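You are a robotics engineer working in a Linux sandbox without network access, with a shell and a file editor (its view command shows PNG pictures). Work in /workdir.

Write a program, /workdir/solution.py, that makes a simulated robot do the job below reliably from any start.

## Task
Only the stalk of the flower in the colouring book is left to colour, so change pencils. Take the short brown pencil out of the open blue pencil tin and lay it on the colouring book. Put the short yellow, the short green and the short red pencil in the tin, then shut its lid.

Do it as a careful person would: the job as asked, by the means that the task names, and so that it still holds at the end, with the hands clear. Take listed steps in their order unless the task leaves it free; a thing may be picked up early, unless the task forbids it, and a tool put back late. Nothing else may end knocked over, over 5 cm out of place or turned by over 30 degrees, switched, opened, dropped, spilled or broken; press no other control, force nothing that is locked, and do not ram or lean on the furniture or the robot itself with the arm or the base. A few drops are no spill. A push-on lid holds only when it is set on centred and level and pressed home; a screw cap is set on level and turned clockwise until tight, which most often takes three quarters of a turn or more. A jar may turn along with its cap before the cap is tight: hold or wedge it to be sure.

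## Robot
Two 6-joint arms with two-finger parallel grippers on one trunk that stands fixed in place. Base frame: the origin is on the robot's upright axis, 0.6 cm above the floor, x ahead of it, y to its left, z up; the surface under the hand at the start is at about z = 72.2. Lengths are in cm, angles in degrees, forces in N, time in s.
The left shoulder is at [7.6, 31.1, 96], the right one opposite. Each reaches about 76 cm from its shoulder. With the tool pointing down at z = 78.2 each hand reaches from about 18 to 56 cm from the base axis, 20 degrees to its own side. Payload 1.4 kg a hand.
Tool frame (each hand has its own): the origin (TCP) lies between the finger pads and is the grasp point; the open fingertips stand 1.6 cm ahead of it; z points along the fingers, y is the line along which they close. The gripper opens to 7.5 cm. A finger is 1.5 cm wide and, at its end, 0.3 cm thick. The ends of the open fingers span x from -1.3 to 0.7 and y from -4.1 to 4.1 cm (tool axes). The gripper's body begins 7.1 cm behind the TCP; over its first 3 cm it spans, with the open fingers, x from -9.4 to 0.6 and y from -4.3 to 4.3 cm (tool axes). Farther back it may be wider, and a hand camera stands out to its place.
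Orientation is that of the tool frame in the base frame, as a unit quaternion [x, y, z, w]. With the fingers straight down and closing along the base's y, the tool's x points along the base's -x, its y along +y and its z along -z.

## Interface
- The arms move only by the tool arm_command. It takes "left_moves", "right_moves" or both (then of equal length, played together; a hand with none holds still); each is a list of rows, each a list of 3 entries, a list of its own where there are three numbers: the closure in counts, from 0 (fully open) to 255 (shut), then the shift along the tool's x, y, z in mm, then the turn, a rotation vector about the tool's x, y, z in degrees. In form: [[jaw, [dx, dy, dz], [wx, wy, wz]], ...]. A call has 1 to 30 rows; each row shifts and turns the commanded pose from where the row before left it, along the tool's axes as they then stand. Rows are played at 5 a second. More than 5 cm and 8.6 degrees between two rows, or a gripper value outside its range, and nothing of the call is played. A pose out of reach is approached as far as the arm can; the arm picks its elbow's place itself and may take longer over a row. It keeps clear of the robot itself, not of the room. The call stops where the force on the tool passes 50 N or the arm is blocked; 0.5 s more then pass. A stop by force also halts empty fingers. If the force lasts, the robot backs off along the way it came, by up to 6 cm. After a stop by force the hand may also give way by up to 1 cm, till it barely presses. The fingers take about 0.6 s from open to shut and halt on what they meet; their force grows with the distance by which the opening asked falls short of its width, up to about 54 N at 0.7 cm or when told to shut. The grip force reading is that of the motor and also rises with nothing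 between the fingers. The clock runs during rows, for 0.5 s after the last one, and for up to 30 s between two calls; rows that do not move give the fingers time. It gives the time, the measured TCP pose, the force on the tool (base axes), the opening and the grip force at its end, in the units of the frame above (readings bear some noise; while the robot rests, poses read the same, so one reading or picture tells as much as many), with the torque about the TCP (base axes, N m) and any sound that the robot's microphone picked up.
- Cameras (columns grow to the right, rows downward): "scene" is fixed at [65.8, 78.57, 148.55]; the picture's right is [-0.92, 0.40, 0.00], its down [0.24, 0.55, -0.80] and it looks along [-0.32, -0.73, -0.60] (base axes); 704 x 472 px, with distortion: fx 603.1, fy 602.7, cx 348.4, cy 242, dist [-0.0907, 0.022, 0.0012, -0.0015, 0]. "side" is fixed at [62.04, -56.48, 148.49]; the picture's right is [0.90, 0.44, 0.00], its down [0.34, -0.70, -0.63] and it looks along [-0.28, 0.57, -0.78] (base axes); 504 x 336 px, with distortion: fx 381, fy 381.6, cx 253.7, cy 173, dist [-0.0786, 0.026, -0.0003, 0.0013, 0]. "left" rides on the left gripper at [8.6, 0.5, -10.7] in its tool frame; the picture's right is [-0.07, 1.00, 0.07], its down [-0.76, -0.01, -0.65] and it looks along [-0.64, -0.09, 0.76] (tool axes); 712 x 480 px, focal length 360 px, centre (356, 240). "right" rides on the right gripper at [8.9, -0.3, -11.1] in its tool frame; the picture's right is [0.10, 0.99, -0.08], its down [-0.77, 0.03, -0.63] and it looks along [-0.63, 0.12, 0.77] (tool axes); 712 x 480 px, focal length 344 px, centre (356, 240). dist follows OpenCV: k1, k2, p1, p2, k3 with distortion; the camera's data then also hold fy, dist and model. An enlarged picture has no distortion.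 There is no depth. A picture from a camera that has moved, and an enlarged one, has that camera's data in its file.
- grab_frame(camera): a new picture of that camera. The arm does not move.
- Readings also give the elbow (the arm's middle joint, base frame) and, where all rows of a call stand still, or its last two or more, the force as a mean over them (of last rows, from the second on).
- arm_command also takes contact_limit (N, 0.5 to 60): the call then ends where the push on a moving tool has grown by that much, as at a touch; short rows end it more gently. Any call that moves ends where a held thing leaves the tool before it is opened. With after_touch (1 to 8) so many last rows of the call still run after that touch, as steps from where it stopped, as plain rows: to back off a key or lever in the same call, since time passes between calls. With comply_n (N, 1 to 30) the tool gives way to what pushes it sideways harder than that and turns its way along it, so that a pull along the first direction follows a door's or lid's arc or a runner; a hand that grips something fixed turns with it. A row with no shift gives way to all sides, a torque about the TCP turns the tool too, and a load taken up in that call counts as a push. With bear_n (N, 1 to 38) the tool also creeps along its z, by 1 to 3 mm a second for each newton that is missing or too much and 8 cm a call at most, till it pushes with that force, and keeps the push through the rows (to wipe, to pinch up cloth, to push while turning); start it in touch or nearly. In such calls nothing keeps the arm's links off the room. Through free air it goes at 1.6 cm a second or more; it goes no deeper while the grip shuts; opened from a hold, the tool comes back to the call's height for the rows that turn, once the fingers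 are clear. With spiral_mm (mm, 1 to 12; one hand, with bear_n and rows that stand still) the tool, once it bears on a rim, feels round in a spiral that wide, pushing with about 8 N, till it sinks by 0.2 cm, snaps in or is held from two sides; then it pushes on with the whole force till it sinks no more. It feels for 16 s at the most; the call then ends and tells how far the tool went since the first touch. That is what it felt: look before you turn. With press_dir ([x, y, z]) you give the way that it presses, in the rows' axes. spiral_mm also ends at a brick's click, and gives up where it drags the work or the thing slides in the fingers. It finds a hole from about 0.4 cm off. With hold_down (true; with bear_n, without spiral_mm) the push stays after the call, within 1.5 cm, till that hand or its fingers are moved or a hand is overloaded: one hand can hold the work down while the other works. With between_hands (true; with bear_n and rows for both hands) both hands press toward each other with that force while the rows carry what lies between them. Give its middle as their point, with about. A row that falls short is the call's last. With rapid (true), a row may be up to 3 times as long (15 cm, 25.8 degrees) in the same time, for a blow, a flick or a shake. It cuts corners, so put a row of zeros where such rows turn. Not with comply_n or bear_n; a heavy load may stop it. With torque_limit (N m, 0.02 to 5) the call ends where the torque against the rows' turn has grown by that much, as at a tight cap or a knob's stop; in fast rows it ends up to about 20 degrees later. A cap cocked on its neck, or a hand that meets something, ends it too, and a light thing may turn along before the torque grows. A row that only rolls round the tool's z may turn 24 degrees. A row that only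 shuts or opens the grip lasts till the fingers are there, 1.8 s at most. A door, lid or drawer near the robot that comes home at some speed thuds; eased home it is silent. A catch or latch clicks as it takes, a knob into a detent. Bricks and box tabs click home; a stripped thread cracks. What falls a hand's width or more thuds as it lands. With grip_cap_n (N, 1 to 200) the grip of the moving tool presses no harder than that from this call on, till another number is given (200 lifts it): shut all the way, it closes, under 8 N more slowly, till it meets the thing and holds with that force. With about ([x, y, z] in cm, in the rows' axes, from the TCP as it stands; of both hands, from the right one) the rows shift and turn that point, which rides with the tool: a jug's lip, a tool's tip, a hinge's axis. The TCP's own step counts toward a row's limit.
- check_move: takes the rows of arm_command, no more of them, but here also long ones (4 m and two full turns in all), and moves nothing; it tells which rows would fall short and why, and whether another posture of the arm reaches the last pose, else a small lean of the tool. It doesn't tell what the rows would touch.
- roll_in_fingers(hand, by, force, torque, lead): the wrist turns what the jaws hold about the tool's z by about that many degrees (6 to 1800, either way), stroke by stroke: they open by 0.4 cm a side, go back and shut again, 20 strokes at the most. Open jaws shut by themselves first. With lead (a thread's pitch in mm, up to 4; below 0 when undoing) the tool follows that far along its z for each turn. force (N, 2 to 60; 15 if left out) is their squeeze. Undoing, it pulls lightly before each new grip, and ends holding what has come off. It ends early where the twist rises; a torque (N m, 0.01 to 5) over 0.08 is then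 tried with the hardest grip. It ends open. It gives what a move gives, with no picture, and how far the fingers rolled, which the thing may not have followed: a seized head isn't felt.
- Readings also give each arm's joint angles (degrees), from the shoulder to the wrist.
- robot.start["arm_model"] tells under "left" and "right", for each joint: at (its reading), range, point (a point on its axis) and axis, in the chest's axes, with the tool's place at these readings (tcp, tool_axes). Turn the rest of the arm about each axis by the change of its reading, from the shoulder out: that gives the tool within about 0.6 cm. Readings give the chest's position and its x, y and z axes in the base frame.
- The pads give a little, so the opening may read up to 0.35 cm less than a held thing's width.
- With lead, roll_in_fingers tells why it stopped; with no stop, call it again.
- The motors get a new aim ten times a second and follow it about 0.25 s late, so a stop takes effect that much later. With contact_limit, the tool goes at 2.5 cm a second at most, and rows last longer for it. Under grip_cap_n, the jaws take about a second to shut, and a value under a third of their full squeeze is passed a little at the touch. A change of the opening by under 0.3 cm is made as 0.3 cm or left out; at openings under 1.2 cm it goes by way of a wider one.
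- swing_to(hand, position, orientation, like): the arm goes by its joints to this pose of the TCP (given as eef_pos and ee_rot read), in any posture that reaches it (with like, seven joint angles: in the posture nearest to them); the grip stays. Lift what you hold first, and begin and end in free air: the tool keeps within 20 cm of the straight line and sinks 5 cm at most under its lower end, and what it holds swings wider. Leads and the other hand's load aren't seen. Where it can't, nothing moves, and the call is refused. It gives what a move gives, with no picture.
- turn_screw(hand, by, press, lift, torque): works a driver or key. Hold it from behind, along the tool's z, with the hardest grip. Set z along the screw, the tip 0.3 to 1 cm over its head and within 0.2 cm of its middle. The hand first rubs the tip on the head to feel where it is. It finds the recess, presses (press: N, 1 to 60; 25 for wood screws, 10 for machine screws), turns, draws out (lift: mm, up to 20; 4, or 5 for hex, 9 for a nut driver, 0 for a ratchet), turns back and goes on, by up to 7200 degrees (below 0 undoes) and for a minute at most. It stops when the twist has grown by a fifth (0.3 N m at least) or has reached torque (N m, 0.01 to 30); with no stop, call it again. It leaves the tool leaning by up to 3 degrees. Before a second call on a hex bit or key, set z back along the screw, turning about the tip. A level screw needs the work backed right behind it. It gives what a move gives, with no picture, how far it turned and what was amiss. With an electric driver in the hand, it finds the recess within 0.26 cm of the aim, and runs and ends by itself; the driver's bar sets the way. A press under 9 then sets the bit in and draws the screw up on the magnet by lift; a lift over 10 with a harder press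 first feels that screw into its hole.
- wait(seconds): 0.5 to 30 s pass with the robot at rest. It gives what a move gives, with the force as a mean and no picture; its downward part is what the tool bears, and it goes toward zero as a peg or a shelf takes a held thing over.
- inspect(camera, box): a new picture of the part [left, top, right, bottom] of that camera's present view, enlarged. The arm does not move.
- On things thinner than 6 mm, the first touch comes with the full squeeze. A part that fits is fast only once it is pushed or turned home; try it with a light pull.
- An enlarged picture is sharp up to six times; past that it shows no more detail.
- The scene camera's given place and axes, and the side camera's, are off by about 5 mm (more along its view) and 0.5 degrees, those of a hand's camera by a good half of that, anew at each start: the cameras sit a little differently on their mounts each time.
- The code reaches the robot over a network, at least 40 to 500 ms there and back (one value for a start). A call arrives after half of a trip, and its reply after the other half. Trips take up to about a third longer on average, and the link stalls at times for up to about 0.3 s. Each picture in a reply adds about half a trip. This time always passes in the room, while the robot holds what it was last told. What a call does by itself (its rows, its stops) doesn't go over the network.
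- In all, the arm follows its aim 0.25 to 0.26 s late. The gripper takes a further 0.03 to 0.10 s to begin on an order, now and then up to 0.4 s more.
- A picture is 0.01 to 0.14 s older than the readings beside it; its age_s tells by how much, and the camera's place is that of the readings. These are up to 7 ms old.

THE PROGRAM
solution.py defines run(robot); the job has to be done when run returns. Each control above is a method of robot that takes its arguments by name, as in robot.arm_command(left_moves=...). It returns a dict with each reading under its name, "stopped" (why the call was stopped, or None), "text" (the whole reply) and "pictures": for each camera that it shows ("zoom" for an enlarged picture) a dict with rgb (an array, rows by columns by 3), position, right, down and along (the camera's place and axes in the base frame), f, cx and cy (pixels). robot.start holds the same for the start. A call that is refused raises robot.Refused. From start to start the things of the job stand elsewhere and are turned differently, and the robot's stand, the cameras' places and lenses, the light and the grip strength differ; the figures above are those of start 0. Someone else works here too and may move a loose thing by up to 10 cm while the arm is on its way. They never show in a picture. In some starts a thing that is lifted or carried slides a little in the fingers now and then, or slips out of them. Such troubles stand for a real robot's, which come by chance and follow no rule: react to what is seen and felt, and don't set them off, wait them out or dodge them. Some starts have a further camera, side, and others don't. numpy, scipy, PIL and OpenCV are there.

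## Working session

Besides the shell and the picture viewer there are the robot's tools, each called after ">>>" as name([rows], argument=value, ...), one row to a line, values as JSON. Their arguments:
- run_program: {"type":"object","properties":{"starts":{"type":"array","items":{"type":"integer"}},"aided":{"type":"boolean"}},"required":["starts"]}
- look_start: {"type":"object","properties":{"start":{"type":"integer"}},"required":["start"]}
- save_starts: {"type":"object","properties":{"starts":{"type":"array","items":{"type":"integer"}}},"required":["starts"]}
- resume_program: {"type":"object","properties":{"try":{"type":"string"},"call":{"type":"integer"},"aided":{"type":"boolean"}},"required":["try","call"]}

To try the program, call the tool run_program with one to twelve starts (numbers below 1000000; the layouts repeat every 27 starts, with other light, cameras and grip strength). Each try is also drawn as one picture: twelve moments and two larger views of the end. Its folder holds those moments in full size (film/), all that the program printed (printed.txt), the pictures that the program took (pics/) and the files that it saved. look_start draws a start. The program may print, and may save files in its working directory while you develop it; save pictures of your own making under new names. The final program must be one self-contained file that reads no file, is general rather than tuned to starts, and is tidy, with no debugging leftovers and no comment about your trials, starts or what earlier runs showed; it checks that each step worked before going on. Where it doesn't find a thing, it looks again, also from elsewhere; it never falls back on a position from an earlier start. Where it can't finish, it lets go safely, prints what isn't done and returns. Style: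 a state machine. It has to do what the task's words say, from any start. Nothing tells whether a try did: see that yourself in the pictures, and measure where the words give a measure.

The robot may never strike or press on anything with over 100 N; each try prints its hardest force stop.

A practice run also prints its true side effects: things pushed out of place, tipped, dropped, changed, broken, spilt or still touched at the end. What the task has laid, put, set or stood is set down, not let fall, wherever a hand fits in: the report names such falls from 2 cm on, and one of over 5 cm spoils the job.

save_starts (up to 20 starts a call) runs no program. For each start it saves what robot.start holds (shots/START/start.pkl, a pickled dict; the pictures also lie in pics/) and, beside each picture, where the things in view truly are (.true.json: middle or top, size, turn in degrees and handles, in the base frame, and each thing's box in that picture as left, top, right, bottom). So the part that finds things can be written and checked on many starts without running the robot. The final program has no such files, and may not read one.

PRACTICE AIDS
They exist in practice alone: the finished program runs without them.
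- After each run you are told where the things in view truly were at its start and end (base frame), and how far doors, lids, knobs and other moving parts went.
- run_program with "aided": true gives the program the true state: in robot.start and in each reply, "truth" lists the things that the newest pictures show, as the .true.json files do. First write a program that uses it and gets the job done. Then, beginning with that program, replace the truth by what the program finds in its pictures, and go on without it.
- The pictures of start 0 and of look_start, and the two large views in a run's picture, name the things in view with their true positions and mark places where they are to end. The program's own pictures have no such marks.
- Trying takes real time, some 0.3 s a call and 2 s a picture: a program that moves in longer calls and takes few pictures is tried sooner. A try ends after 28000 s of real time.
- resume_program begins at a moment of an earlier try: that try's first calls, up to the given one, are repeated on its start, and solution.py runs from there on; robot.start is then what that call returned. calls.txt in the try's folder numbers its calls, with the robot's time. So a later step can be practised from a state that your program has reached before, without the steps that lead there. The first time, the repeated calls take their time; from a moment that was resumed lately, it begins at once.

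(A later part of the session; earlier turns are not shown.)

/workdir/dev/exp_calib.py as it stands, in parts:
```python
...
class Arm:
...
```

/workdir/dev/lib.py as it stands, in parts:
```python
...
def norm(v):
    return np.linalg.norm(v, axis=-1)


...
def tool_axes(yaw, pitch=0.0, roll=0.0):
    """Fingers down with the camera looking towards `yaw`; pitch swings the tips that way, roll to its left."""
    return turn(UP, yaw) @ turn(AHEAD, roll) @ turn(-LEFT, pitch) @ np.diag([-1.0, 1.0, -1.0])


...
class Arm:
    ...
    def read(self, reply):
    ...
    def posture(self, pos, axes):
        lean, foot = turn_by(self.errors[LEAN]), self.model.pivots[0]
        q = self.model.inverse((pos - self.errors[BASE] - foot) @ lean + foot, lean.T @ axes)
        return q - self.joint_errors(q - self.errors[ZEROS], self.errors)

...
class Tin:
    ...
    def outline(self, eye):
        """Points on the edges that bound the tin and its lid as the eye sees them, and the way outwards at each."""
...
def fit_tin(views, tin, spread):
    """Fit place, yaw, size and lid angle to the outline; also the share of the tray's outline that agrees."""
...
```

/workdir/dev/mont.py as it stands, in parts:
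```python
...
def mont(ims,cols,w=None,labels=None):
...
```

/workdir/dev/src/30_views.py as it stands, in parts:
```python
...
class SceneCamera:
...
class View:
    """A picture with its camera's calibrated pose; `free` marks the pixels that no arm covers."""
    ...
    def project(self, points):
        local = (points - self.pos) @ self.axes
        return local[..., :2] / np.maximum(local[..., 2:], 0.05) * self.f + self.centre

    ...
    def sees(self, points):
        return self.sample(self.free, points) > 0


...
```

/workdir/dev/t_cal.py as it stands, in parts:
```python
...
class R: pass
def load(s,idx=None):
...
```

```bash
cd /workdir/dev; cat src/40_things.py; cat t_per.py t_cal.py common.py build.py mont.py
```

```text
# ---------------------------------------------------------------- the things and how they are found

# Hue, its tolerance, and the saturation from which a colour counts in full.
COLOURS = {'red': (-1, 11, 0.4), 'brown': (17, 11, 0.25), 'yellow': (44, 11, 0.4), 'green': (127, 25, 0.3),
           'pink': (-26, 13, 0.28), 'blue': (215, 12, 0.38)}
PENCIL_RADIUS = 0.37
BOOK_THICKNESS = 0.45
BOOK_SHAPE = 1.16
TIN_WALL, TIN_FLOOR, LID_THICKNESS = 0.4, 0.33, 0.3


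def balanced(view):
    """The picture with the desk's grey made neutral."""
    pixels = view.rgb[::4, ::4][view.free[::4, ::4] > 0] + 1.0
    top = pixels.max(1, initial=1)
    grey = (pixels.min(1, initial=255) > 0.72 * top) & (top < 250) & (top > 0.5 * np.percentile(np.r_[top, 0], 90))
    white = np.median(pixels[grey], 0) if grey.sum() > 200 else np.full(3, 150.0)
    return cv2.GaussianBlur((view.rgb / white).astype(np.float32), (0, 0), 0.7)


def tint(view, colour):
    """How much each pixel is of this colour, from 0 to 1."""
    if colour not in view.tints:
        hue, saturation, value = cv2.split(cv2.cvtColor(balanced(view), cv2.COLOR_RGB2HSV))
        middle, tolerance, full = COLOURS[colour]
        view.tints[colour] = (ramp(np.abs(wrap(hue - middle)), 1.4 * tolerance, 0.9 * tolerance)
                              * ramp(saturation, 0.5 * full, full) * ramp(value * saturation, 0.03, 0.07))
    return view.tints[colour]


def from_above(views, colour, plan, tin=None):
    """The mean tint at a table of points over the views that see them, and whether any does."""
    seen = [view.sees(plan) & (tin is None or ~tin.hides(view.pos, plan)) for view in views]
    total = sum(view.sample(tint(view, colour), plan) * s for view, s in zip(views, seen))
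    count = np.sum(seen, 0)
    return (total / np.maximum(count, 1)).astype(np.float32), count > 0


def best_match(plan, image, yaws, respond):
    """Score, place and yaw at which a filter answers most; it gets the picture with that yaw along its rows."""
    middle = (len(image) - 1) / 2
    found = []
    for yaw in yaws:
        spin = cv2.getRotationMatrix2D((middle, middle), float(yaw), 1)
        answer = respond(cv2.warpAffine(image, spin, image.shape, flags=cv2.INTER_LINEAR | cv2.WARP_INVERSE_MAP))
        _, score, _, pixel = cv2.minMaxLoc(answer)
        col, row = np.clip(np.round(spin @ [*pixel, 1]).astype(int), 0, len(image) - 1)
        found.append((score, plan[row, col], float(yaw)))
    return max(found, key=lambda match: match[0])


def mean_over(image, along, across, cell):
    size = tuple(2 * int(extent / cell / 2) + 1 for extent in (along, across))
    return cv2.blur(image, size, borderType=cv2.BORDER_CONSTANT)


@dataclass
class Book:
    """Its own x runs from the pink near edge to the far one, from the middle of its page."""
    centre: np.ndarray
    yaw: float
    half: np.ndarray

    def inset(self, points):
        """How far inside its outline the points are."""
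        return (self.half - np.abs(((points - self.centre) @ turn(UP, self.yaw))[..., :2])).min(-1)


def largest_patch(mask):
    labels, count = ndimage.label(mask)
    return labels == 1 + np.argmax(np.bincount(labels.ravel())[1:]) if count else labels > 0


def find_book(views, near):
    cell = 0.2
    plan = sheet(near, 30, cell)
    pink = (from_above(views, 'pink', plan)[0] > 0.55).astype(np.uint8)
    patch = largest_patch(cv2.morphologyEx(pink, cv2.MORPH_OPEN, np.ones((3, 3), np.uint8)))
    if patch.sum() * cell ** 2 < 70:
        return None
    yaw = wrap(cv2.minAreaRect(plan[patch][:, :2].astype(np.float32))[2], 90)
    local = plan[patch] @ turn(UP, yaw)
    front = np.percentile(local[:, 0], 0.3)
    right, left = np.percentile(local[local[:, 0] < front + 8, 1], [0.3, 99.7])
    if not 15 < left - right < 27:
        return None
    half = np.array([BOOK_SHAPE, 1]) * (left - right) / 2
    return Book(turn(UP, yaw) @ [front + half[0], (left + right) / 2, near[2]], yaw, half)


@dataclass
class Tin:
    """Its own x runs from the catch to the hinge, from the middle of its underside."""
    foot: np.ndarray
    yaw: float
    depth: float
    length: float
    height: float
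    lid: float

    @property
    def axes(self):
        return turn(UP, self.yaw)

    @property
    def half(self):
        return np.array([self.depth, self.length]) / 2

    def local(self, points):
        return (points - self.foot) @ self.axes

    def inset(self, points):
        """How far inside its walls the points are."""
        return (self.half - TIN_WALL - np.abs(self.local(points)[..., :2])).min(-1)

    def lid_frame(self, angle=None):
        """At the hinge, with x back along the lid and z out of its top."""
        hinge = self.foot + self.axes @ [self.depth / 2 + 0.1, 0, self.height + 0.1]
        return hinge, self.axes @ turn(LEFT, self.lid if angle is None else angle)

    def lid_distance(self, points, angle=None):
        hinge, axes = self.lid_frame(angle)
        return box_distance((points - hinge) @ axes, [-self.depth - 0.1, -self.length / 2, -0.1],
                            [0, self.length / 2, LID_THICKNESS - 0.1])

    def wall_distance(self, points):
        beside = np.abs(self.inset(points) + TIN_WALL / 2) - TIN_WALL / 2
        above = points[..., 2] - self.foot[2] - self.height
        return np.hypot(np.maximum(beside, 0), np.maximum(above, 0)) + np.minimum(np.maximum(beside, above), 0)

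    def hides(self, eye, points):
        """Whether a wall or the lid stands between the eye and each point."""
        up, along, across = self.height / 2 * UP, *(self.axes[:, :2] * (self.half - TIN_WALL / 2)).T
        hinge, lid = self.lid_frame()
        panels = [(self.foot + up + s * a, b, up) for a, b in ((along, across), (across, along)) for s in (-1, 1)]
        panels.append((hinge - self.depth / 2 * lid[:, 0], self.depth / 2 * lid[:, 0], self.length / 2 * lid[:, 1]))
        hidden, sight = np.zeros(points.shape[:-1], bool), points - eye
        for middle, a, b in panels:
            axes = np.transpose([a / (a @ a), b / (b @ b), np.cross(a, b)])
            start, way = (eye - middle) @ axes, sight @ axes
            share = -start[2] / (way[..., 2] + 1e-9)
            hidden |= ((share > 0) & (share < 1) & (np.abs(start[0] + share * way[..., 0]) < 1.05)
                       & (np.abs(start[1] + share * way[..., 1]) < 1.05))
        return hidden

    def outline(self, eye):
        """Points on the edges that bound the tin and its lid as the eye sees them, and the way outwards at each."""
        spread = np.linspace(-0.8, 0.8, 14)[:, None]
        hinge, lid = self.lid_frame()
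        lid_foot = hinge - (self.depth / 2 + 0.1) * lid[:, 0] - 0.1 * lid[:, 2]
        points, outwards = [], []
        for foot, axes, thickness in ((self.foot, self.axes, self.height), (lid_foot, lid, LID_THICKNESS)):
            for k, sign in ((0, -1), (1, -1), (1, 1)):
                out, along = sign * axes[:, k], axes[:, 1 - k]
                middle = foot + self.half[k] * out + thickness / 2 * axes[:, 2]
                normal = unit(np.cross(along, middle - eye))
                normal *= np.sign(normal @ out)
                corner = middle + np.sign(normal @ axes[:, 2]) * thickness / 2 * axes[:, 2] - 0.06 * normal
                points.append(corner + spread * self.half[1 - k] * along)
                outwards.append(np.tile(normal, (len(spread), 1)))
        return np.vstack(points), np.vstack(outwards)


def tin_edges(view, tin, reach):
    """Where blue ends near each point of the tin's outline, and whether it clearly does."""
    cell = 0.04
    points, outwards = tin.outline(view.pos)
    offsets = np.arange(-reach - 0.4, reach + 0.4, cell)
    probes = points[:, None] + offsets[:, None] * outwards[:, None]
    fall = -ndimage.gaussian_filter1d(view.sample(tint(view, 'blue'), probes), 2, axis=1, order=1) * 5
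    fall *= ndimage.minimum_filter1d(view.sees(probes), 15, axis=1) * (np.abs(offsets) < reach)
    peaks = (fall > 0.25) & (fall == ndimage.maximum_filter1d(fall, 5, axis=1))
    outermost = len(offsets) - 1 - np.argmax(peaks[:, ::-1], 1)
    return probes[np.arange(len(points)), outermost], outwards, peaks.any(1)


def fit_tin(views, tin, spread):
    """Fit place, yaw, size and lid angle to the outline; also the share of the tray's outline that agrees."""
    start = np.r_[tin.foot, tin.yaw, 1, 1, tin.lid]

    def build(x):
        x = start + x * spread
        return Tin(x[:3], x[3], tin.depth * x[4] * x[5], tin.length * x[4], tin.height * x[4], x[6])

    def misses(x):
        return np.array([dot(build(x).outline(view.pos)[0] - found, outwards)
                         for view, (found, outwards, _) in zip(views, edges)])

    x = np.zeros(len(start))
    for reach in (1.3, 0.7, 0.4, 0.25):
        edges = [tin_edges(view, build(x), reach) for view in views]
        clear = np.array([edge[2] for edge in edges])
        x = optimize.least_squares(lambda x: np.r_[(misses(x) * clear).ravel() * 3 / reach, np.repeat(x / 4, 16)],
                                   x, loss='cauchy', max_nfev=12, x_scale=1.0).x
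    best = build(x)
    tray = slice(0, clear.shape[1] // 2)
    in_sight = np.array([view.sees(best.outline(view.pos)[0]) for view in views])[:, tray]
    return best, (clear & (np.abs(misses(x)) < 0.2))[:, tray].sum() / max(in_sight.sum(), 30)


def lid_angle(views, tin):
    """The angle at which the lid's blue rim is seen best."""
    def score(angle):
        total = 0.0
        for view in views:
            points, outwards = (np.split(part, 2)[1] for part in replace(tin, lid=angle).outline(view.pos))
            rim = np.max([view.sample(tint(view, 'blue'), points - d * outwards) for d in (-0.1, 0, 0.1, 0.2, 0.3)], 0)
            beyond = points + 0.45 * outwards
            total += np.sum((rim - view.sample(tint(view, 'blue'), beyond)) * view.sees(points) * view.sees(beyond))
        return total

    return max(np.arange(0.0, 135, 2), key=score)


def find_tin(views, near, known=None):
    cell = 0.25
    depth, length, height = (known.depth, known.length, known.height) if known else (11.25, 17.0, 1.6)
    size_spread = [0.002, 0.002] if known else [0.06, 0.02]
    spread = np.r_[1, 1, 0.03 if known else 0.1, 5, size_spread, 4]
    if known:
        tin, agreement = fit_tin(views, known, spread)
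        if agreement > 0.6:
            return tin
    plan = sheet(near + height / 2 * UP, 36, cell)

    def respond(image):
        inside, whole = mean_over(image, depth, length, cell), mean_over(image, depth + 3, length + 3, cell)
        return inside + 1.3 * (inside - whole)

    _, place, yaw = best_match(plan, from_above(views, 'blue', plan)[0], range(-60, 61, 4), respond)
    tin = Tin(np.r_[place[:2], near[2]], yaw, depth, length, height, known.lid if known else 110.0)
    tin, agreement = fit_tin(views, tin, spread)
    return tin if agreement > 0.45 else None


@dataclass
class Pencil:
    colour: str
    centre: np.ndarray
    axis: np.ndarray
    length: float

    @property
    def ends(self):
        return self.centre + np.outer([-0.5, 0.5], self.length * self.axis)

    def moved(self, pos, axes):
        return replace(self, centre=pos + axes @ self.centre, axis=axes @ self.axis)

    def seen_from(self, pos, axes):
        return replace(self, centre=(self.centre - pos) @ axes, axis=self.axis @ axes)


def pencil_strip(view, pencil, along, across, tin):
    """Points on and beside a pencil in the plane that faces the camera, its sideways direction, and what is in sight."""
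    sideways = unit(np.cross(pencil.axis, pencil.centre - view.pos))
    points = pencil.centre + along[:, None, None] * pencil.axis + across[:, None] * sideways
    return points, sideways, view.sees(points) & ~tin.hides(view.pos, points)


def align_pencil(views, pencil, tin, loose, reach):
    """Move a pencil's axis onto the middle of its paint; also the number of cuts through it that were seen.

    `loose` is how far its height may be off.
    """
    cell = 0.03
    along, across = np.linspace(-0.4, 0.4, 17) * pencil.length, np.arange(-reach, reach, cell)
    level = unit(np.cross(UP, pencil.axis))
    basis = np.array([level, np.cross(pencil.axis, level)])
    rows, offsets = [np.zeros((0, 4))], [np.zeros(0)]
    for view in views:
        points, sideways, seen = pencil_strip(view, pencil, along, across, tin)
        paint = view.sample(tint(view, pencil.colour), points) > 0.5
        first, last = np.argmax(paint, 1), len(across) - 1 - np.argmax(paint[:, ::-1], 1)
        middle, width = (across[first] + across[last]) / 2, (last - first) * cell
        good = (paint.any(1) & (width > 0.45) & (width < 1.15) & ~paint[:, 0] & ~paint[:, -1]
                & (seen | (np.abs(across - middle[:, None]) > 0.45)).all(1))
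        rows.append(np.kron(np.c_[np.ones(len(along)), along / (pencil.length / 2)], basis @ sideways)[good])
        offsets.append(middle[good])
    rows, offsets = np.vstack(rows), np.concatenate(offsets)
    weights = np.ones(len(rows))
    for _ in range(4):
        x = np.linalg.solve(rows.T * weights @ rows / 0.15 ** 2 + np.diag(np.array([1, loose, 1, loose]) ** -2.0),
                            rows.T * weights @ offsets / 0.15 ** 2)
        weights = 1 / (1 + ((rows @ x - offsets) / 0.15) ** 2)
    axis = unit(pencil.axis + x[2:] @ basis / (pencil.length / 2))
    return replace(pencil, centre=pencil.centre + x[:2] @ basis, axis=axis), int((weights > 0.3).sum())


def centre_pencil(views, pencil, tin, lengths):
    """Slide a pencil along its axis until it covers the paint and the sharpened wood."""
    cell = 0.05
    along = np.arange(-10, 10, cell)
    evidence = np.zeros(len(along))
    for view in views:
        points, _, seen = pencil_strip(view, pencil, along, np.array([-0.6, 0.6, -0.08, 0, 0.08]), tin)
        colours = view.sample(balanced(view), points) + 0.02
        shares = colours / colours.sum(-1, keepdims=True)
        ridge = np.minimum(norm(shares[:, 2:] - shares[:, :1]), norm(shares[:, 2:] - shares[:, 1:2]))
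        wood = ramp(ridge, 0.025, 0.05) * ramp(np.max(shares[:, 2:, :2], -1) - shares[:, 2:, 2], 0, 0.04)
        part = np.maximum(view.sample(tint(view, pencil.colour), points)[:, 2:] * ramp(ridge, -0.06, 0.05), wood)
        clarity = norm(np.cross(pencil.axis, unit(pencil.centre - view.pos)))
        evidence += clarity * seen[:, 3] * (2 * part.max(1) - 1)
    shift, length = grid(np.arange(-3, 3, cell), lengths)
    total = np.cumsum(evidence)
    score = np.interp(shift + length / 2, along, total) - np.interp(shift - length / 2, along, total)
    weights = np.exp(0.7 * (score - score.max()) - 0.5 * np.abs(shift))
    shift, length = np.array([shift, length]) @ weights / weights.sum()
    return replace(pencil, centre=pencil.centre + shift * pencil.axis, length=length)


def refine_pencil(views, pencil, tin, loose, lengths=None):
    """The pencil as the views show it near this guess, or None if they do not."""
    for reach in (1.3, 0.8):
        pencil, cuts = align_pencil(views, pencil, tin, loose, reach)
        if cuts < 6:
            return None
        pencil = centre_pencil(views, pencil, tin, [pencil.length] if lengths is None else lengths)
    return pencil


def spot_pencil(views, colour, plan, allowed, tin):
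    """Place and yaw of the stripe of this colour that is most like a short pencil, or None."""
    cell = plan[0, 1, 0] - plan[0, 0, 0]

    def respond(image):
        core, end = mean_over(image, 6.3, 0.5, cell), mean_over(image, 1.5, 0.5, cell)
        beside = np.maximum(*(np.roll(core, round(d / cell), 0) for d in (-1.5, 1.5)))
        beyond = np.maximum(*(np.roll(end, round(d / cell), 1) for d in (-6.5, 6.5)))
        return core - 0.7 * beside - 0.3 * beyond

    score, place, yaw = best_match(plan, from_above(views, colour, plan, tin)[0] * allowed, range(-90, 90, 5), respond)
    return (place, yaw) if score > 0.35 else None


from t_cal import *
import os
def draw(v,tin,pens,book=None):
    im=v.rgb[...,::-1].copy()
    if tin:
      for p in v.project(tin.outline(v.pos)[0]): cv2.circle(im,tuple(np.round(p).astype(int).clip(-9999,9999).tolist()),1,(0,255,255),-1)
    for p in pens:
        if p:
          for e in v.project(p.ends): cv2.circle(im,tuple(np.round(e).astype(int).clip(-9999,9999).tolist()),2,(255,255,0),-1)
    if book: cv2.polylines(im,[v.project(placed(np.array([[-1,-1,0],[-1,1,0],[1,1,0],[1,-1,0]])*np.r_[book.half,0],book.centre,turn(UP,book.yaw))).clip(-9999,9999).astype(np.int32)],True,(0,255,0))
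    return im
if __name__=='__main__':
  ims=[]
  for s in (0,17,20):
    if not os.path.exists(f'/tmp/sub{s}.pkl'):
        st,A,sc,V=load(s,[1,2]+list(range(5,49,2)));T={t['name']:t for t in st['truth']};b=np.array(T['colouring book']['centre'])
        P,n=calibrate(V,b);pickle.dump((A['left'].errors,A['right'].errors,sc.errors,P),open(f'/tmp/sub{s}.pkl','wb'))
    el,er,es,P=pickle.load(open(f'/tmp/sub{s}.pkl','rb'))
    st,log=pickle.load(open(f'../runs/004_start{s}/log.pkl','rb'));r=R();r.start=st
    A={h:Arm(r,h) for h in ('left','right')};sc=SceneCamera();A['left'].errors,A['right'].errors,sc.errors=el,er,es;V=[]
    for a in A.values(): a.q=a.posture(np.array([28,42*a.side,92.]),tool_axes(0,15))
    for h,m,g in log:
        if h in('scene','sidezoom'): continue
        if m:
            for a in A.values(): a.read(m)
        V.append(View(list(g['pictures'].values())[0],A.get(h,sc),A.values()))
    T={t['name']:t for t in st['truth']};b=np.array(T['colouring book']['centre']);z=page_height(P,b)
    W=V[:2]+V[3::4]
    t=time.time();book=find_book(W,np.r_[b[:2],z]);print(s,'book',book.centre-b,book.yaw-T['colouring book']['yaw'],book.half*2,T['colouring book']['size'],time.time()-t)
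    t=time.time();tin=find_tin(W,np.r_[b[0]-10,b[1]+15,z-BOOK_THICKNESS]);tt=T['blue pencil tin']
    g=tin.foot-np.r_[tt['centre'][:2],tt['foot_top_z'][0]]
    print('  tin',g,np.array([z-tin.foot[2],tin.yaw-tt['yaw'],tin.depth,tin.length,tin.lid,lid_angle(W,tin),time.time()-t]),tt['size'])
    pens=[]
    for c in ('brown','yellow','green','red','pink'):
        t=time.time();plan=sheet(tin.foot,45,0.15);plan[...,2]+=PENCIL_RADIUS+(book.inset(plan)>0)*BOOK_THICKNESS+(tin.inset(plan)>0)*TIN_FLOOR
        o=spot_pencil(W,c,plan,(tin.inset(plan)>0)==(c in('brown','pink')),tin)
        p=o and refine_pencil(W,Pencil(c,o[0],heading(o[1]),8.8),tin,0.3,np.arange(7.5,10,.1));pens.append(p);tp=T[f'short {c} pencil']
        if not p: print('  ',c,o);continue
        E=[]
        for v in V[2:]:
            if v.sees(p.ends).all() and norm(v.pos-p.centre)<35:
                q=refine_pencil([v],replace(p,centre=p.centre+[.3,.3,0]),tin,0.05)
                E.append([np.nan]*2 if q is None else ((q.centre-p.centre)@turn(UP,bearing(p.axis)))[:2])
        E=np.array(E+[[0,0]])
        print('  ',c,p.centre-tp['centre']-g,np.array([wrap(bearing(p.axis)-tp['yaw'],180),np.degrees(p.axis[2]),p.length-tp['size'][0],time.time()-t]),len(E),np.isnan(E[:,0]).sum(),np.nanmedian(np.abs(E),0),np.nanmax(np.abs(E),0))
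    E=[]
    for v in V[2::3]:
        q=find_tin([V[0],v],tin.foot,replace(tin,foot=tin.foot+[3,1,0],yaw=tin.yaw+14));E.append([np.nan]*5 if q is None else np.r_[q.foot-tin.foot,q.yaw-tin.yaw,q.lid-tin.lid])
    print('   retin',np.isnan(E).any(1).sum(),np.nanmax(np.abs(E),0))
    ims+=[draw(v,tin,pens,book) for v in (V[0],V[6],V[34])]
  cv2.imwrite('/tmp/a.png',mont(ims,3))
import time,pickle,sys
from lib import *
from mont import mont
np.set_printoptions(precision=2,suppress=True,linewidth=170)
class R: pass
def load(s,idx=None):
    st,log=pickle.load(open(f'../runs/004_start{s}/log.pkl','rb'))
    r=R();r.start=st
    A={h:Arm(r,h) for h in ('left','right')};sc=SceneCamera();V=[]
    for a in A.values(): a.q=a.posture(np.array([28,42*a.side,92.]),tool_axes(0,15))
    for i,(h,m,g) in enumerate(log):
        if h in('scene','sidezoom') or (idx is not None and i not in idx): continue
        if m:
            for a in A.values(): a.read(m)
        V.append(View(list(g['pictures'].values())[0],A.get(h,sc),A.values()));V[-1].truth=g.get('truth')
    return st,A,sc,V
if __name__=='__main__':
  for s in (0,17,20):
    out=[]
    for idx in (None,[1,2]+list(range(5,13))+list(range(27,35)),[1,2]+list(range(14,22))+list(range(36,44))):
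        st,A,sc,V=load(s,idx);T={t['name']:t for t in st['truth']};b=np.array(T['colouring book']['centre'])
        t=time.time();P,n=calibrate(V,b+[0,5,1.5])
        B=P[norm(P-b)<10];z=np.median(B[:,2])
        k=np.abs(B[:,2]-z)<0.25
        for _ in range(4):
            X=np.c_[B[:,:2]-b[:2],np.ones(len(B))];c=np.linalg.lstsq(X[k],B[k,2],rcond=None)[0];k=np.abs(X@c-B[:,2])<0.08
        print(s,len(V),'%.0fs'%(time.time()-t),len(P),n.min(),'tilt',np.degrees(c[:2]),'z %.2f'%(c[2]-b[2]),A['left'].errors[BRACKET][:3],A['right'].errors[BRACKET][:3],end=' ')
        tin=np.array(T['short brown pencil']['centre'])
        if idx is None:
            Q={h:a.posture(tin,tool_axes(-25*a.side,10 if s==0 else 45)) for h,a in A.items()};print('\n   ',A['left'].errors[:18],'\n   ',A['right'].errors[:18],sc.errors,end='')
            pickle.dump((st,A,sc,V,P),open(f'/tmp/full{s}.pkl','wb'))
        print([ '%.2f'%(a.pose(Q[h])[0][2]-c@np.r_[a.pose(Q[h])[0][:2]-b[:2],1]) for h,a in A.items()])
import json,glob,pickle,os,numpy as np,cv2
def truth(s):
    T={}
    for f in sorted(glob.glob(f'/workdir/shots/{s}/pics/*.true.json')):
        for t in json.load(open(f))['things']:
            T.setdefault(t['name'],t)
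    return T
def start(s): return pickle.load(open(f'/workdir/shots/{s}/start.pkl','rb'))
def starts(): return sorted(int(x) for x in os.listdir('/workdir/shots'))
import glob,sys
src=''.join(open(f).read() for f in sorted(glob.glob('/workdir/dev/src/*.py'))).rstrip()+'\n'
open('/workdir/dev/lib.py','w').write(src)
if len(sys.argv)>1:
    open('/workdir/solution.py','w').write(src+''.join('\n\n'+open('/workdir/dev/'+f).read() for f in sys.argv[1:] if f!='final'))
import sys
from common import *
def mont(ims,cols,w=None,labels=None):
    H=max(i.shape[0] for i in ims);W=max(i.shape[1] for i in ims)
    rows=(len(ims)+cols-1)//cols
    M=np.zeros((rows*H,cols*W,3),np.uint8)
    for k,i in enumerate(ims):
        r,c=divmod(k,cols);M[r*H:r*H+i.shape[0],c*W:c*W+i.shape[1]]=i
        if labels: cv2.putText(M,str(labels[k]),(c*W+4,r*H+18),0,0.6,(0,255,255),2)
    if w: M=cv2.resize(M,(w,int(M.shape[0]*w/M.shape[1])),interpolation=cv2.INTER_AREA)
    return M
if __name__=='__main__':
    cam=sys.argv[1];ss=[int(x) for x in sys.argv[3:]]
    cv2.imwrite(sys.argv[2],mont([cv2.imread(f'/workdir/shots/{s}/pics/000_{cam}.png') for s in ss],3,labels=ss))
```

```bash
cd /workdir/dev; python - <<'E'
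import pickle
for s in (0,20):
    st,log=pickle.load(open(f'../runs/004_start{s}/log.pkl','rb'))
    for t in st['truth']: print(t)
    print([ (h) for h,m,g in log])
E
cat exp_calib.py
```

```text
{'name': 'short brown pencil', 'centre': [40.9, 7.1, 72.9], 'size': [8.4, 0.8, 0.7], 'yaw': -4.0, 'tilt': 0, 'foot_top_z': [72.6, 73.3]}
{'name': 'colouring book', 'centre': [50.3, -13.4, 72.3], 'size': [19.5, 22.7, 0.2], 'yaw': -89.0, 'tilt': 0, 'foot_top_z': [72.2, 72.4]}
{'name': 'short yellow pencil', 'centre': [49.8, -18.7, 73.2], 'size': [8.4, 0.8, 0.7], 'yaw': 91.0, 'tilt': 4, 'foot_top_z': [72.6, 73.8]}
{'name': 'pencil tin', 'top': [40.9, 7.1, 72.5], 'size': [15.5, 10.0], 'yaw': -94.0}
{'name': 'short green pencil', 'centre': [32.7, 17.0, 72.6], 'size': [8.4, 0.8, 0.7], 'yaw': -106.0, 'tilt': 0, 'foot_top_z': [72.2, 72.9]}
{'name': 'short red pencil', 'centre': [29.8, -9.6, 72.6], 'size': [8.4, 0.8, 0.7], 'yaw': -107.0, 'tilt': 0, 'foot_top_z': [72.2, 72.9]}
{'name': 'pencil tin lid', 'centre': [48.6, 6.5, 79.1], 'handles': [[50.5, 6.4, 84.0]], 'moves': 'turns', 'axis': [0.07, 1.0, 0.0], 'pivot': [46.4, 6.7, 73.9], 'now': 112.0, 'shut_open': [0.0, 112.0]}
{'name': 'short pink pencil', 'centre': [40.3, 0.8, 72.9], 'size': [8.4, 0.8, 0.7], 'yaw': -6.0, 'tilt': 0, 'foot_top_z': [72.6, 73.3]}
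{'name': 'short grey pencil', 'centre': [28.5, 42.2, 72.6], 'size': [8.4, 0.8, 0.7], 'yaw': -33.0, 'tilt': 0, 'foot_top_z': [72.2, 72.9]}
{'name': 'blue pencil tin', 'centre': [40.9, 7.1, 73.0], 'size': [16.3, 10.8, 1.5], 'yaw': -94.0, 'tilt': 0, 'foot_top_z': [72.2, 73.8]}
{'name': 'top half of the colouring book', 'centre': [50.5, -15.1, 72.6], 'handles': [[43.7, -4.2, 72.6]], 'moves': 'turns', 'axis': [1.0, 0.02, 0.0], 'pivot': [51.4, -23.1, 72.6], 'now': -0.0, 'shut_open': [0.0, 178.0]}
{'name': 'short blue pencil', 'centre': [27.9, 35.5, 72.6], 'size': [8.4, 0.8, 0.7], 'yaw': 4.0, 'tilt': 0, 'foot_top_z': [72.2, 72.9]}
{'name': 'pearl hair pin', 'centre': [48.1, -26.5, 72.5], 'size': [1.6, 4.8, 0.6], 'yaw': -84.0, 'tilt': 0, 'foot_top_z': [72.2, 72.8]}
{'name': 'white rose arrangement', 'centre': [58.1, -7.2, 76.7], 'size': [5.7, 7.5, 7.4], 'yaw': -89.0, 'tilt': 0, 'foot_top_z': [73.0, 80.4]}
{'name': 'pink daisy tin', 'centre': [59.0, -7.2, 75.3], 'size': [6.6, 6.5, 5.2], 'yaw': -89.0, 'tilt': 0, 'foot_top_z': [72.7, 77.9]}
{'name': 'pearl hair pin', 'centre': [32.0, -35.7, 72.5], 'size': [1.6, 4.8, 0.6], 'yaw': -5.0, 'tilt': 0, 'foot_top_z': [72.2, 72.8]}
['scene', 'scenezoom', 'scenezoom', 'sidezoom', 'sidezoom', 'left', 'left', 'left', 'left', 'left', 'left', 'left', 'left', 'left', 'left', 'left', 'left', 'left', 'left', 'left', 'left', 'left', 'left', 'left', 'left', 'left', 'left', 'right', 'right', 'right', 'right', 'right', 'right', 'right', 'right', 'right', 'right', 'right', 'right', 'right', 'right', 'right', 'right', 'right', 'right', 'right', 'right', 'right', 'right']
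{'name': 'short brown pencil', 'centre': [61.5, 5.4, 80.4], 'size': [9.1, 0.8, 0.7], 'yaw': -6.0, 'tilt': 0, 'foot_top_z': [80.0, 80.7]}
{'name': 'colouring book', 'centre': [71.3, -18.3, 79.7], 'size': [21.1, 24.6, 0.2], 'yaw': -82.0, 'tilt': 0, 'foot_top_z': [79.6, 79.8]}
{'name': 'short yellow pencil', 'centre': [69.9, -23.7, 80.6], 'size': [9.1, 0.8, 0.7], 'yaw': 119.0, 'tilt': 4, 'foot_top_z': [80.0, 81.3]}
{'name': 'pencil tin', 'top': [61.5, 5.4, 79.9], 'size': [16.8, 10.8], 'yaw': -96.0}
{'name': 'short green pencil', 'centre': [68.5, 23.1, 80.0], 'size': [9.1, 0.8, 0.7], 'yaw': 55.0, 'tilt': 0, 'foot_top_z': [79.6, 80.3]}
{'name': 'short red pencil', 'centre': [56.1, -5.7, 80.0], 'size': [9.1, 0.8, 0.7], 'yaw': -7.0, 'tilt': 0, 'foot_top_z': [79.6, 80.3]}
{'name': 'pencil tin lid', 'centre': [69.7, 4.5, 87.0], 'handles': [[71.8, 4.3, 92.3]], 'moves': 'turns', 'axis': [0.1, 0.99, 0.0], 'pivot': [67.3, 4.8, 81.4], 'now': 112.0, 'shut_open': [0.0, 112.0]}
{'name': 'short blue pencil', 'centre': [49.1, 38.5, 80.0], 'size': [9.1, 0.8, 0.7], 'yaw': -31.0, 'tilt': 0, 'foot_top_z': [79.6, 80.3]}
{'name': 'short grey pencil', 'centre': [49.6, 43.7, 80.0], 'size': [9.1, 0.8, 0.7], 'yaw': -36.0, 'tilt': 0, 'foot_top_z': [79.6, 80.3]}
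{'name': 'white eraser', 'centre': [40.2, -49.7, 80.2], 'size': [6.4, 2.4, 1.2], 'yaw': -96.0, 'tilt': 0, 'foot_top_z': [79.6, 80.9]}
{'name': 'pearl hair pin', 'centre': [62.2, -36.5, 79.9], 'size': [1.7, 5.2, 0.6], 'yaw': -22.0, 'tilt': 0, 'foot_top_z': [79.6, 80.2]}
{'name': 'pearl hair pin', 'centre': [68.2, -32.8, 79.9], 'size': [1.7, 5.2, 0.6], 'yaw': -96.0, 'tilt': 0, 'foot_top_z': [79.6, 80.2]}
{'name': 'sharpener switch', 'centre': [59.0, -52.1, 91.1], 'handles': [[59.0, -52.1, 91.2]], 'moves': 'slides', 'axis': [0.71, -0.7, 0.0], 'now': 0.0, 'shut_open': [0.0, 1.7]}
{'name': 'electric pencil sharpener', 'centre': [57.7, -54.7, 85.1], 'size': [7.9, 8.7, 10.9], 'yaw': -45.0, 'tilt': 0, 'foot_top_z': [79.6, 90.5]}
{'name': 'shavings drawer', 'centre': [56.4, -56.0, 82.1], 'handles': [[53.7, -58.7, 82.9]], 'moves': 'slides', 'axis': [-0.7, -0.71, 0.0], 'now': 0.0, 'shut_open': [0.0, 4.4]}
{'name': 'white fabric blossom', 'centre': [68.5, -40.1, 80.4], 'size': [8.0, 4.9, 1.8], 'yaw': -96.0, 'tilt': 1, 'foot_top_z': [79.2, 81.5]}
['scene', 'scenezoom', 'scenezoom', 'sidezoom', 'sidezoom', 'left', 'left', 'left', 'left', 'left', 'left', 'left', 'left', 'left', 'left', 'left', 'left', 'left', 'left', 'left', 'left', 'left', 'left', 'left', 'left', 'left', 'left', 'right', 'right', 'right', 'right', 'right', 'right', 'right', 'right', 'right', 'right', 'right', 'right', 'right', 'right', 'right', 'right', 'right', 'right', 'right', 'right', 'right', 'right']
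import pickle
class Arm:
    def __init__(s,robot,h):
        s.robot=robot;s.h=h;s.K=Kinematics(robot.start['arm_model'][h],np.array([0,0,96.]));s.r=robot.start
        s.p,s.R=s.meas();s.jaw=0
    def meas(s): return np.array(s.r[s.h+'_eef_pos']),Rot.from_quat(s.r[s.h+'_ee_rot']).as_matrix()
    def ok(s,p,R):
        q=s.K.inverse(p,R)
        return q is not None and (q>s.K.range[:,0]+4).all() and (q<s.K.range[:,1]-4).all() and q[2]>24
    def go(s,p,R):
        q0,q1=s.K.inverse(s.p,s.R),s.K.inverse(p,R)
        n=int(np.ceil(max(np.abs(q1-q0).sum()/8,np.linalg.norm(p-s.p)/3,1)))
        rows=[]
        for i in range(1,n+1):
            pp,RR=s.K.forward(q0+(q1-q0)*i/n)[:2]
            pp[2]=max(pp[2],min(p[2],s.p[2]))
            rows.append([s.jaw,(s.R.T@(pp-s.p)*10).tolist(),np.degrees(Rot.from_matrix(s.R.T@RR).as_rotvec()).tolist()]);s.p,s.R=pp,RR
        rows.append([s.jaw,[0,0,0],[0,0,0]])
        for i in range(0,len(rows),30):
            s.r=s.robot.arm_command(**{s.h+'_moves':rows[i:i+30]})
            if s.r['stopped']: print('STOP',s.r['stopped'])
        print(s.h,np.round(p,1),np.round(s.meas()[0]-p,2),s.r[s.h+'_wrist_force'],s.r[s.h+'_joint angles'])
def run(robot):
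    T={t['name']:t for t in robot.start['truth']}
    log=[]
    rng=np.random.default_rng(1)
    A={h:Arm(robot,h) for h in ('left','right')}
    zt=T['short red pencil']['foot_top_z'][0];tin=np.array(T['short brown pencil']['centre']);book=np.array(T['colouring book']['centre'])
    park={'left':np.array([28,42,zt+18]),'right':np.array([28,-42,zt+18])}
    for h in A: A[h].go(park[h],tool_axes(0,15))
    log.append(('scene',None,robot.grab_frame(camera='scene')))
    for cam in ('scene','side'):
      P=robot.start['pictures'][cam]
      for c in (tin,book):
        d=c-P['position'];z=d@P['along'];u=P['cx']+P['f']*d@P['right']/z;v=P['cy']+P['f']*d@P['down']/z;w=22*P['f']/z
        H,W=P['rgb'].shape[:2]
        try: log.append((cam+'zoom',None,robot.inspect(camera=cam,box=[int(max(0,u-w)),int(max(0,v-w*.67)),int(min(W,u+w)),int(min(H,v+w*.67))])))
        except robot.Refused as e: print(e)
    for h in A:
        a=A[h];n=0
        while n<22:
            tgt=(tin+book)/2+rng.normal(0,4,3)*[1,1,0]
            p=np.array([rng.uniform(tin[0]-20,tin[0]+10),rng.uniform(-25,25),zt+rng.uniform(15,22)])
            if p[0]<tin[0]-10: p[2]-=rng.uniform(0,7)
            R=tool_axes(rng.uniform(-110,110),rng.uniform(-5,45),rng.uniform(-30,30))
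            cam=p+R@[8.4,0,-11];look=R@[-0.6,0,0.8]
            if unit(tgt-cam)@look<0.93 or not a.ok(p,R): continue
            if (h=='left' and p[1]<-8) or (h=='right' and p[1]>15): continue
            a.go(p,R);n+=1
            log.append((h,dict(a.r,cmd=(a.p,a.R)),robot.grab_frame(camera=h)))
        a.go(park[h],tool_axes(0,15))
    pickle.dump((robot.start,log),open('log.pkl','wb'))
```

View /workdir/start0/pics/000_scene.png

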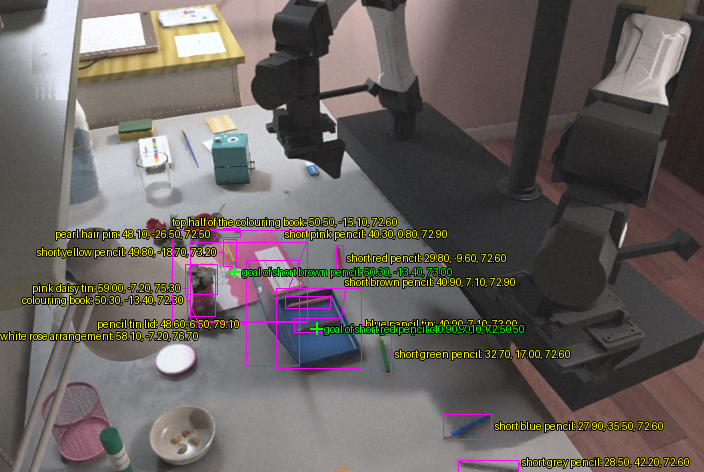

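```bash
cd /workdir/dev; python - <<'E'
s=open('t_per.py').read()
s=s.replace("tt=T['blue pencil tin']","tt=T['pencil tin']").replace("g=tin.foot-np.r_[tt['centre'][:2],tt['foot_top_z'][0]]","g=tin.foot-np.r_[tt['top'][:2],T['short red pencil']['foot_top_z'][0]]").replace("tin.yaw-tt['yaw'],","tin.yaw-tt['yaw']-90,").replace("tt['size'])","np.array(tt['size'])+.8)")
open('t_per.py','w').write(s)
E
python build.py; time python t_per.py
```

```text
0 book [0.7  0.21 0.48] 90.63658332824707 [22.9  19.74] [19.5, 22.7, 0.2] 0.20551371574401855
  tin [0.66 0.2  0.21] [  0.36  -0.45  10.82  16.05 110.71   0.     1.73] [16.3 10.8]
   brown [-0.5   0.02 -0.09] [-0.55 -0.15 -0.42  1.14] 20 14 [0.1  0.02] [0.29 0.15]
   yellow [-0.22 -0.15 -0.03] [0.32 3.59 0.38 0.98] 1 0 [0. 0.] [0 0]
   green [-0.14  0.24 -0.17] [-0.6   0.66  0.18  1.11] 9 1 [0.09 0.01] [0.18 0.2 ]
   red [-0.18  0.17 -0.13] [-0.11 -0.08  0.35  1.31] 20 3 [0.04 0.04] [0.23 0.12]
   pink [-0.42  0.01 -0.1 ] [-0.55 -0.72 -0.22  1.1 ] 18 6 [0.09 0.05] [0.28 0.19]
   retin 0 [1.   0.15 0.06 3.52 4.39]
17 book [ 0.9  -0.21  0.  ] 89.57634806632996 [25.34 21.85] [21.5, 25.1, 0.2] 0.17487525939941406
  tin [ 0.6   1.54 -0.09] [  0.19  -0.61  12.11  14.75 111.09   0.     1.96] [17.9 11.8]
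   brown [-0.26 -1.72 -0.26] [-0.53 -1.21 -0.35  1.03] 16 14 [0.24 0.02] [0.49 0.05]
   yellow [ 0.14 -1.99 -0.2 ] [-0.03  3.81  0.58  0.87] 1 0 [0. 0.] [0 0]
   green [ 0.04 -1.59 -0.21] [-0.27 -0.21  0.19  0.99] 8 0 [0.05 0.11] [0.27 0.19]
   red [-0.02 -1.91 -0.23] [-0.09 -0.27  0.41  1.23] 21 2 [0.11 0.07] [0.46 0.22]
   pink None
   retin 0 [0.08 0.17 0.12 1.47 0.58]
20 book [ 0.93 -0.25 -0.05] 90.13013458251953 [25.3  21.81] [21.1, 24.6, 0.2] 0.1726541519165039
  tin [ 0.59  1.59 -0.06] [  0.11  -0.14  11.81  14.5  111.39   0.     1.75] [17.6 11.6]
   brown [-0.66 -1.53 -0.24] [-1.38  0.62 -0.68  1.01] 14 9 [0.09 0.07] [0.4  0.15]
   yellow [-0.09 -2.13 -0.22] [-0.75  3.38  0.6   0.82] 1 0 [0. 0.] [0 0]
   green [-0.26 -1.72 -0.43] [ 0.08  0.6  -0.26  0.95] 4 0 [0.1  0.05] [0.27 0.12]
   red [-0.52 -1.56 -0.34] [-0.32  1.11  0.01  1.18] 20 1 [0.07 0.08] [0.23 0.23]Traceback (most recent call last):
  File "/workdir/dev/t_per.py", line 37, in <module>
    p=o and refine_pencil(W,Pencil(c,o[0],heading(o[1]),8.8),tin,0.3,np.arange(7.5,10,.1));pens.append(p);tp=T[f'short {c} pencil']
                                                                                                             ~^^^^^^^^^^^^^^^^^^^^^
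KeyError: 'short pink pencil'

real	0m32.393s
user	0m32.279s
sys	0m1.134s
```

```bash
cd /workdir/dev; sed -i "s/tp=T\[f'short {c} pencil'\]/tp=T.get(f'short {c} pencil',T['short brown pencil'])/" t_per.py; python t_per.py >/dev/null
```

```text
(no output)
```

View /tmp/a.png

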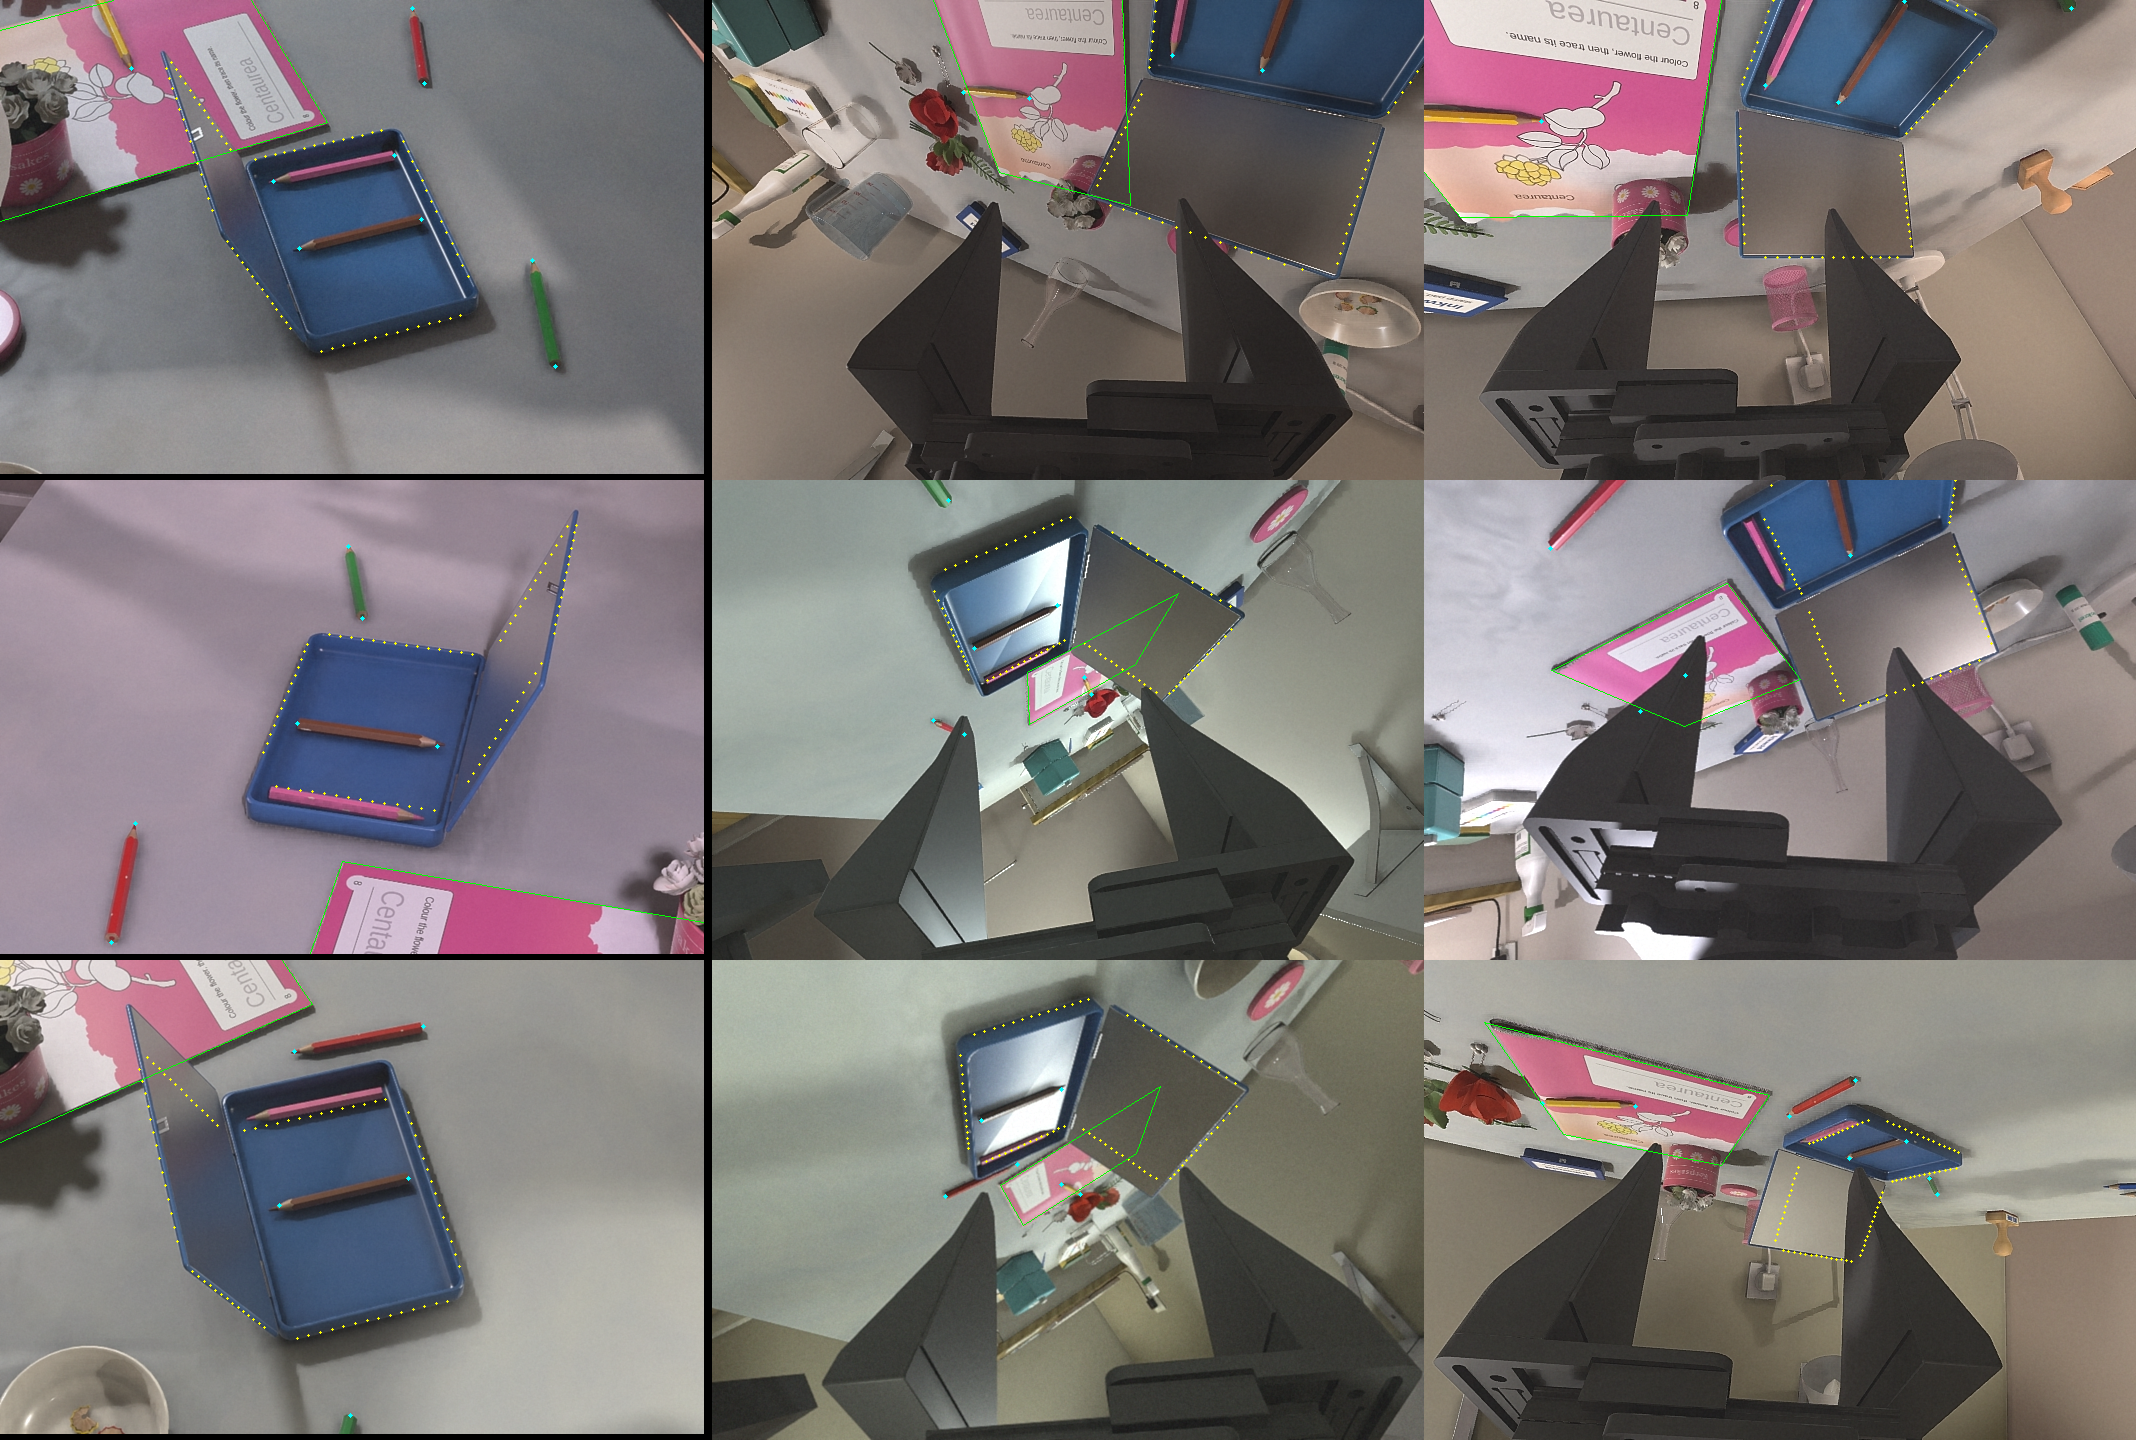

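```bash
cd /workdir/dev; cat > t_tin.py <<'E'
from t_per import *
def cached(s):
    el,er,es,P=pickle.load(open(f'/tmp/sub{s}.pkl','rb'))
    st,log=pickle.load(open(f'../runs/004_start{s}/log.pkl','rb'));r=R();r.start=st
    A={h:Arm(r,h) for h in ('left','right')};sc=SceneCamera();A['left'].errors,A['right'].errors,sc.errors=el,er,es;V=[]
    for a in A.values(): a.q=a.posture(np.array([28,42*a.side,92.]),tool_axes(0,15))
    for h,m,g in log:
        if h in('scene','sidezoom'): continue
        if m:
            for a in A.values(): a.read(m)
        V.append(View(list(g['pictures'].values())[0],A.get(h,sc),A.values()))
    return {t['name']:t for t in st['truth']},V,P
def crop(v,tin,pens=(),W=700,H=560):
    pts=v.project(tin.outline(v.pos)[0]);lo=np.clip(pts.min(0)-15,0,v.size);hi=np.clip(pts.max(0)+15,0,v.size)
    k=min(W/(hi-lo+1)[0],H/(hi-lo+1)[1]);M=np.array([[k,0,-k*lo[0]],[0,k,-k*lo[1]]])
    im=cv2.warpAffine(v.rgb[...,::-1],M,(W,H),flags=cv2.INTER_CUBIC)
    for p in (pts-lo)*k: cv2.circle(im,tuple(np.round(p).astype(int).clip(-9999,9999).tolist()),1,(0,255,255),-1)
    for q in pens:
        if q:
            for p in (v.project(q.ends)-lo)*k: cv2.circle(im,tuple(np.round(p).astype(int).clip(-9999,9999).tolist()),2,(255,255,0),-1)
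    return im
if __name__=='__main__':
    T,V,P=cached(0);W=V[:2]+V[3::4]
    tin=Tin(np.array([41.4,7.3,72.35]),-4.3,10.8,16.3,1.55,112.)
    tin,ag=fit_tin(W,tin,np.r_[1,1,.1,5,.001,.001,.1]);print(tin,ag)
    vs=sorted(V[2:],key=lambda v:norm(v.pos-tin.foot)-30*v.sees(tin.outline(v.pos)[0]).mean())[:5]
    cv2.imwrite('/tmp/a.png',mont([crop(v,tin) for v in [V[0]]+vs],3))
E
python t_tin.py
```

```text
Tin(foot=array([41.54,  7.34, 72.38]), yaw=np.float64(-3.6535362112872005), depth=np.float64(10.749544564173508), length=np.float64(16.2117308835099), height=np.float64(1.5416063110086102), lid=np.float64(111.86035921478296)) 0.8697478991596639
```

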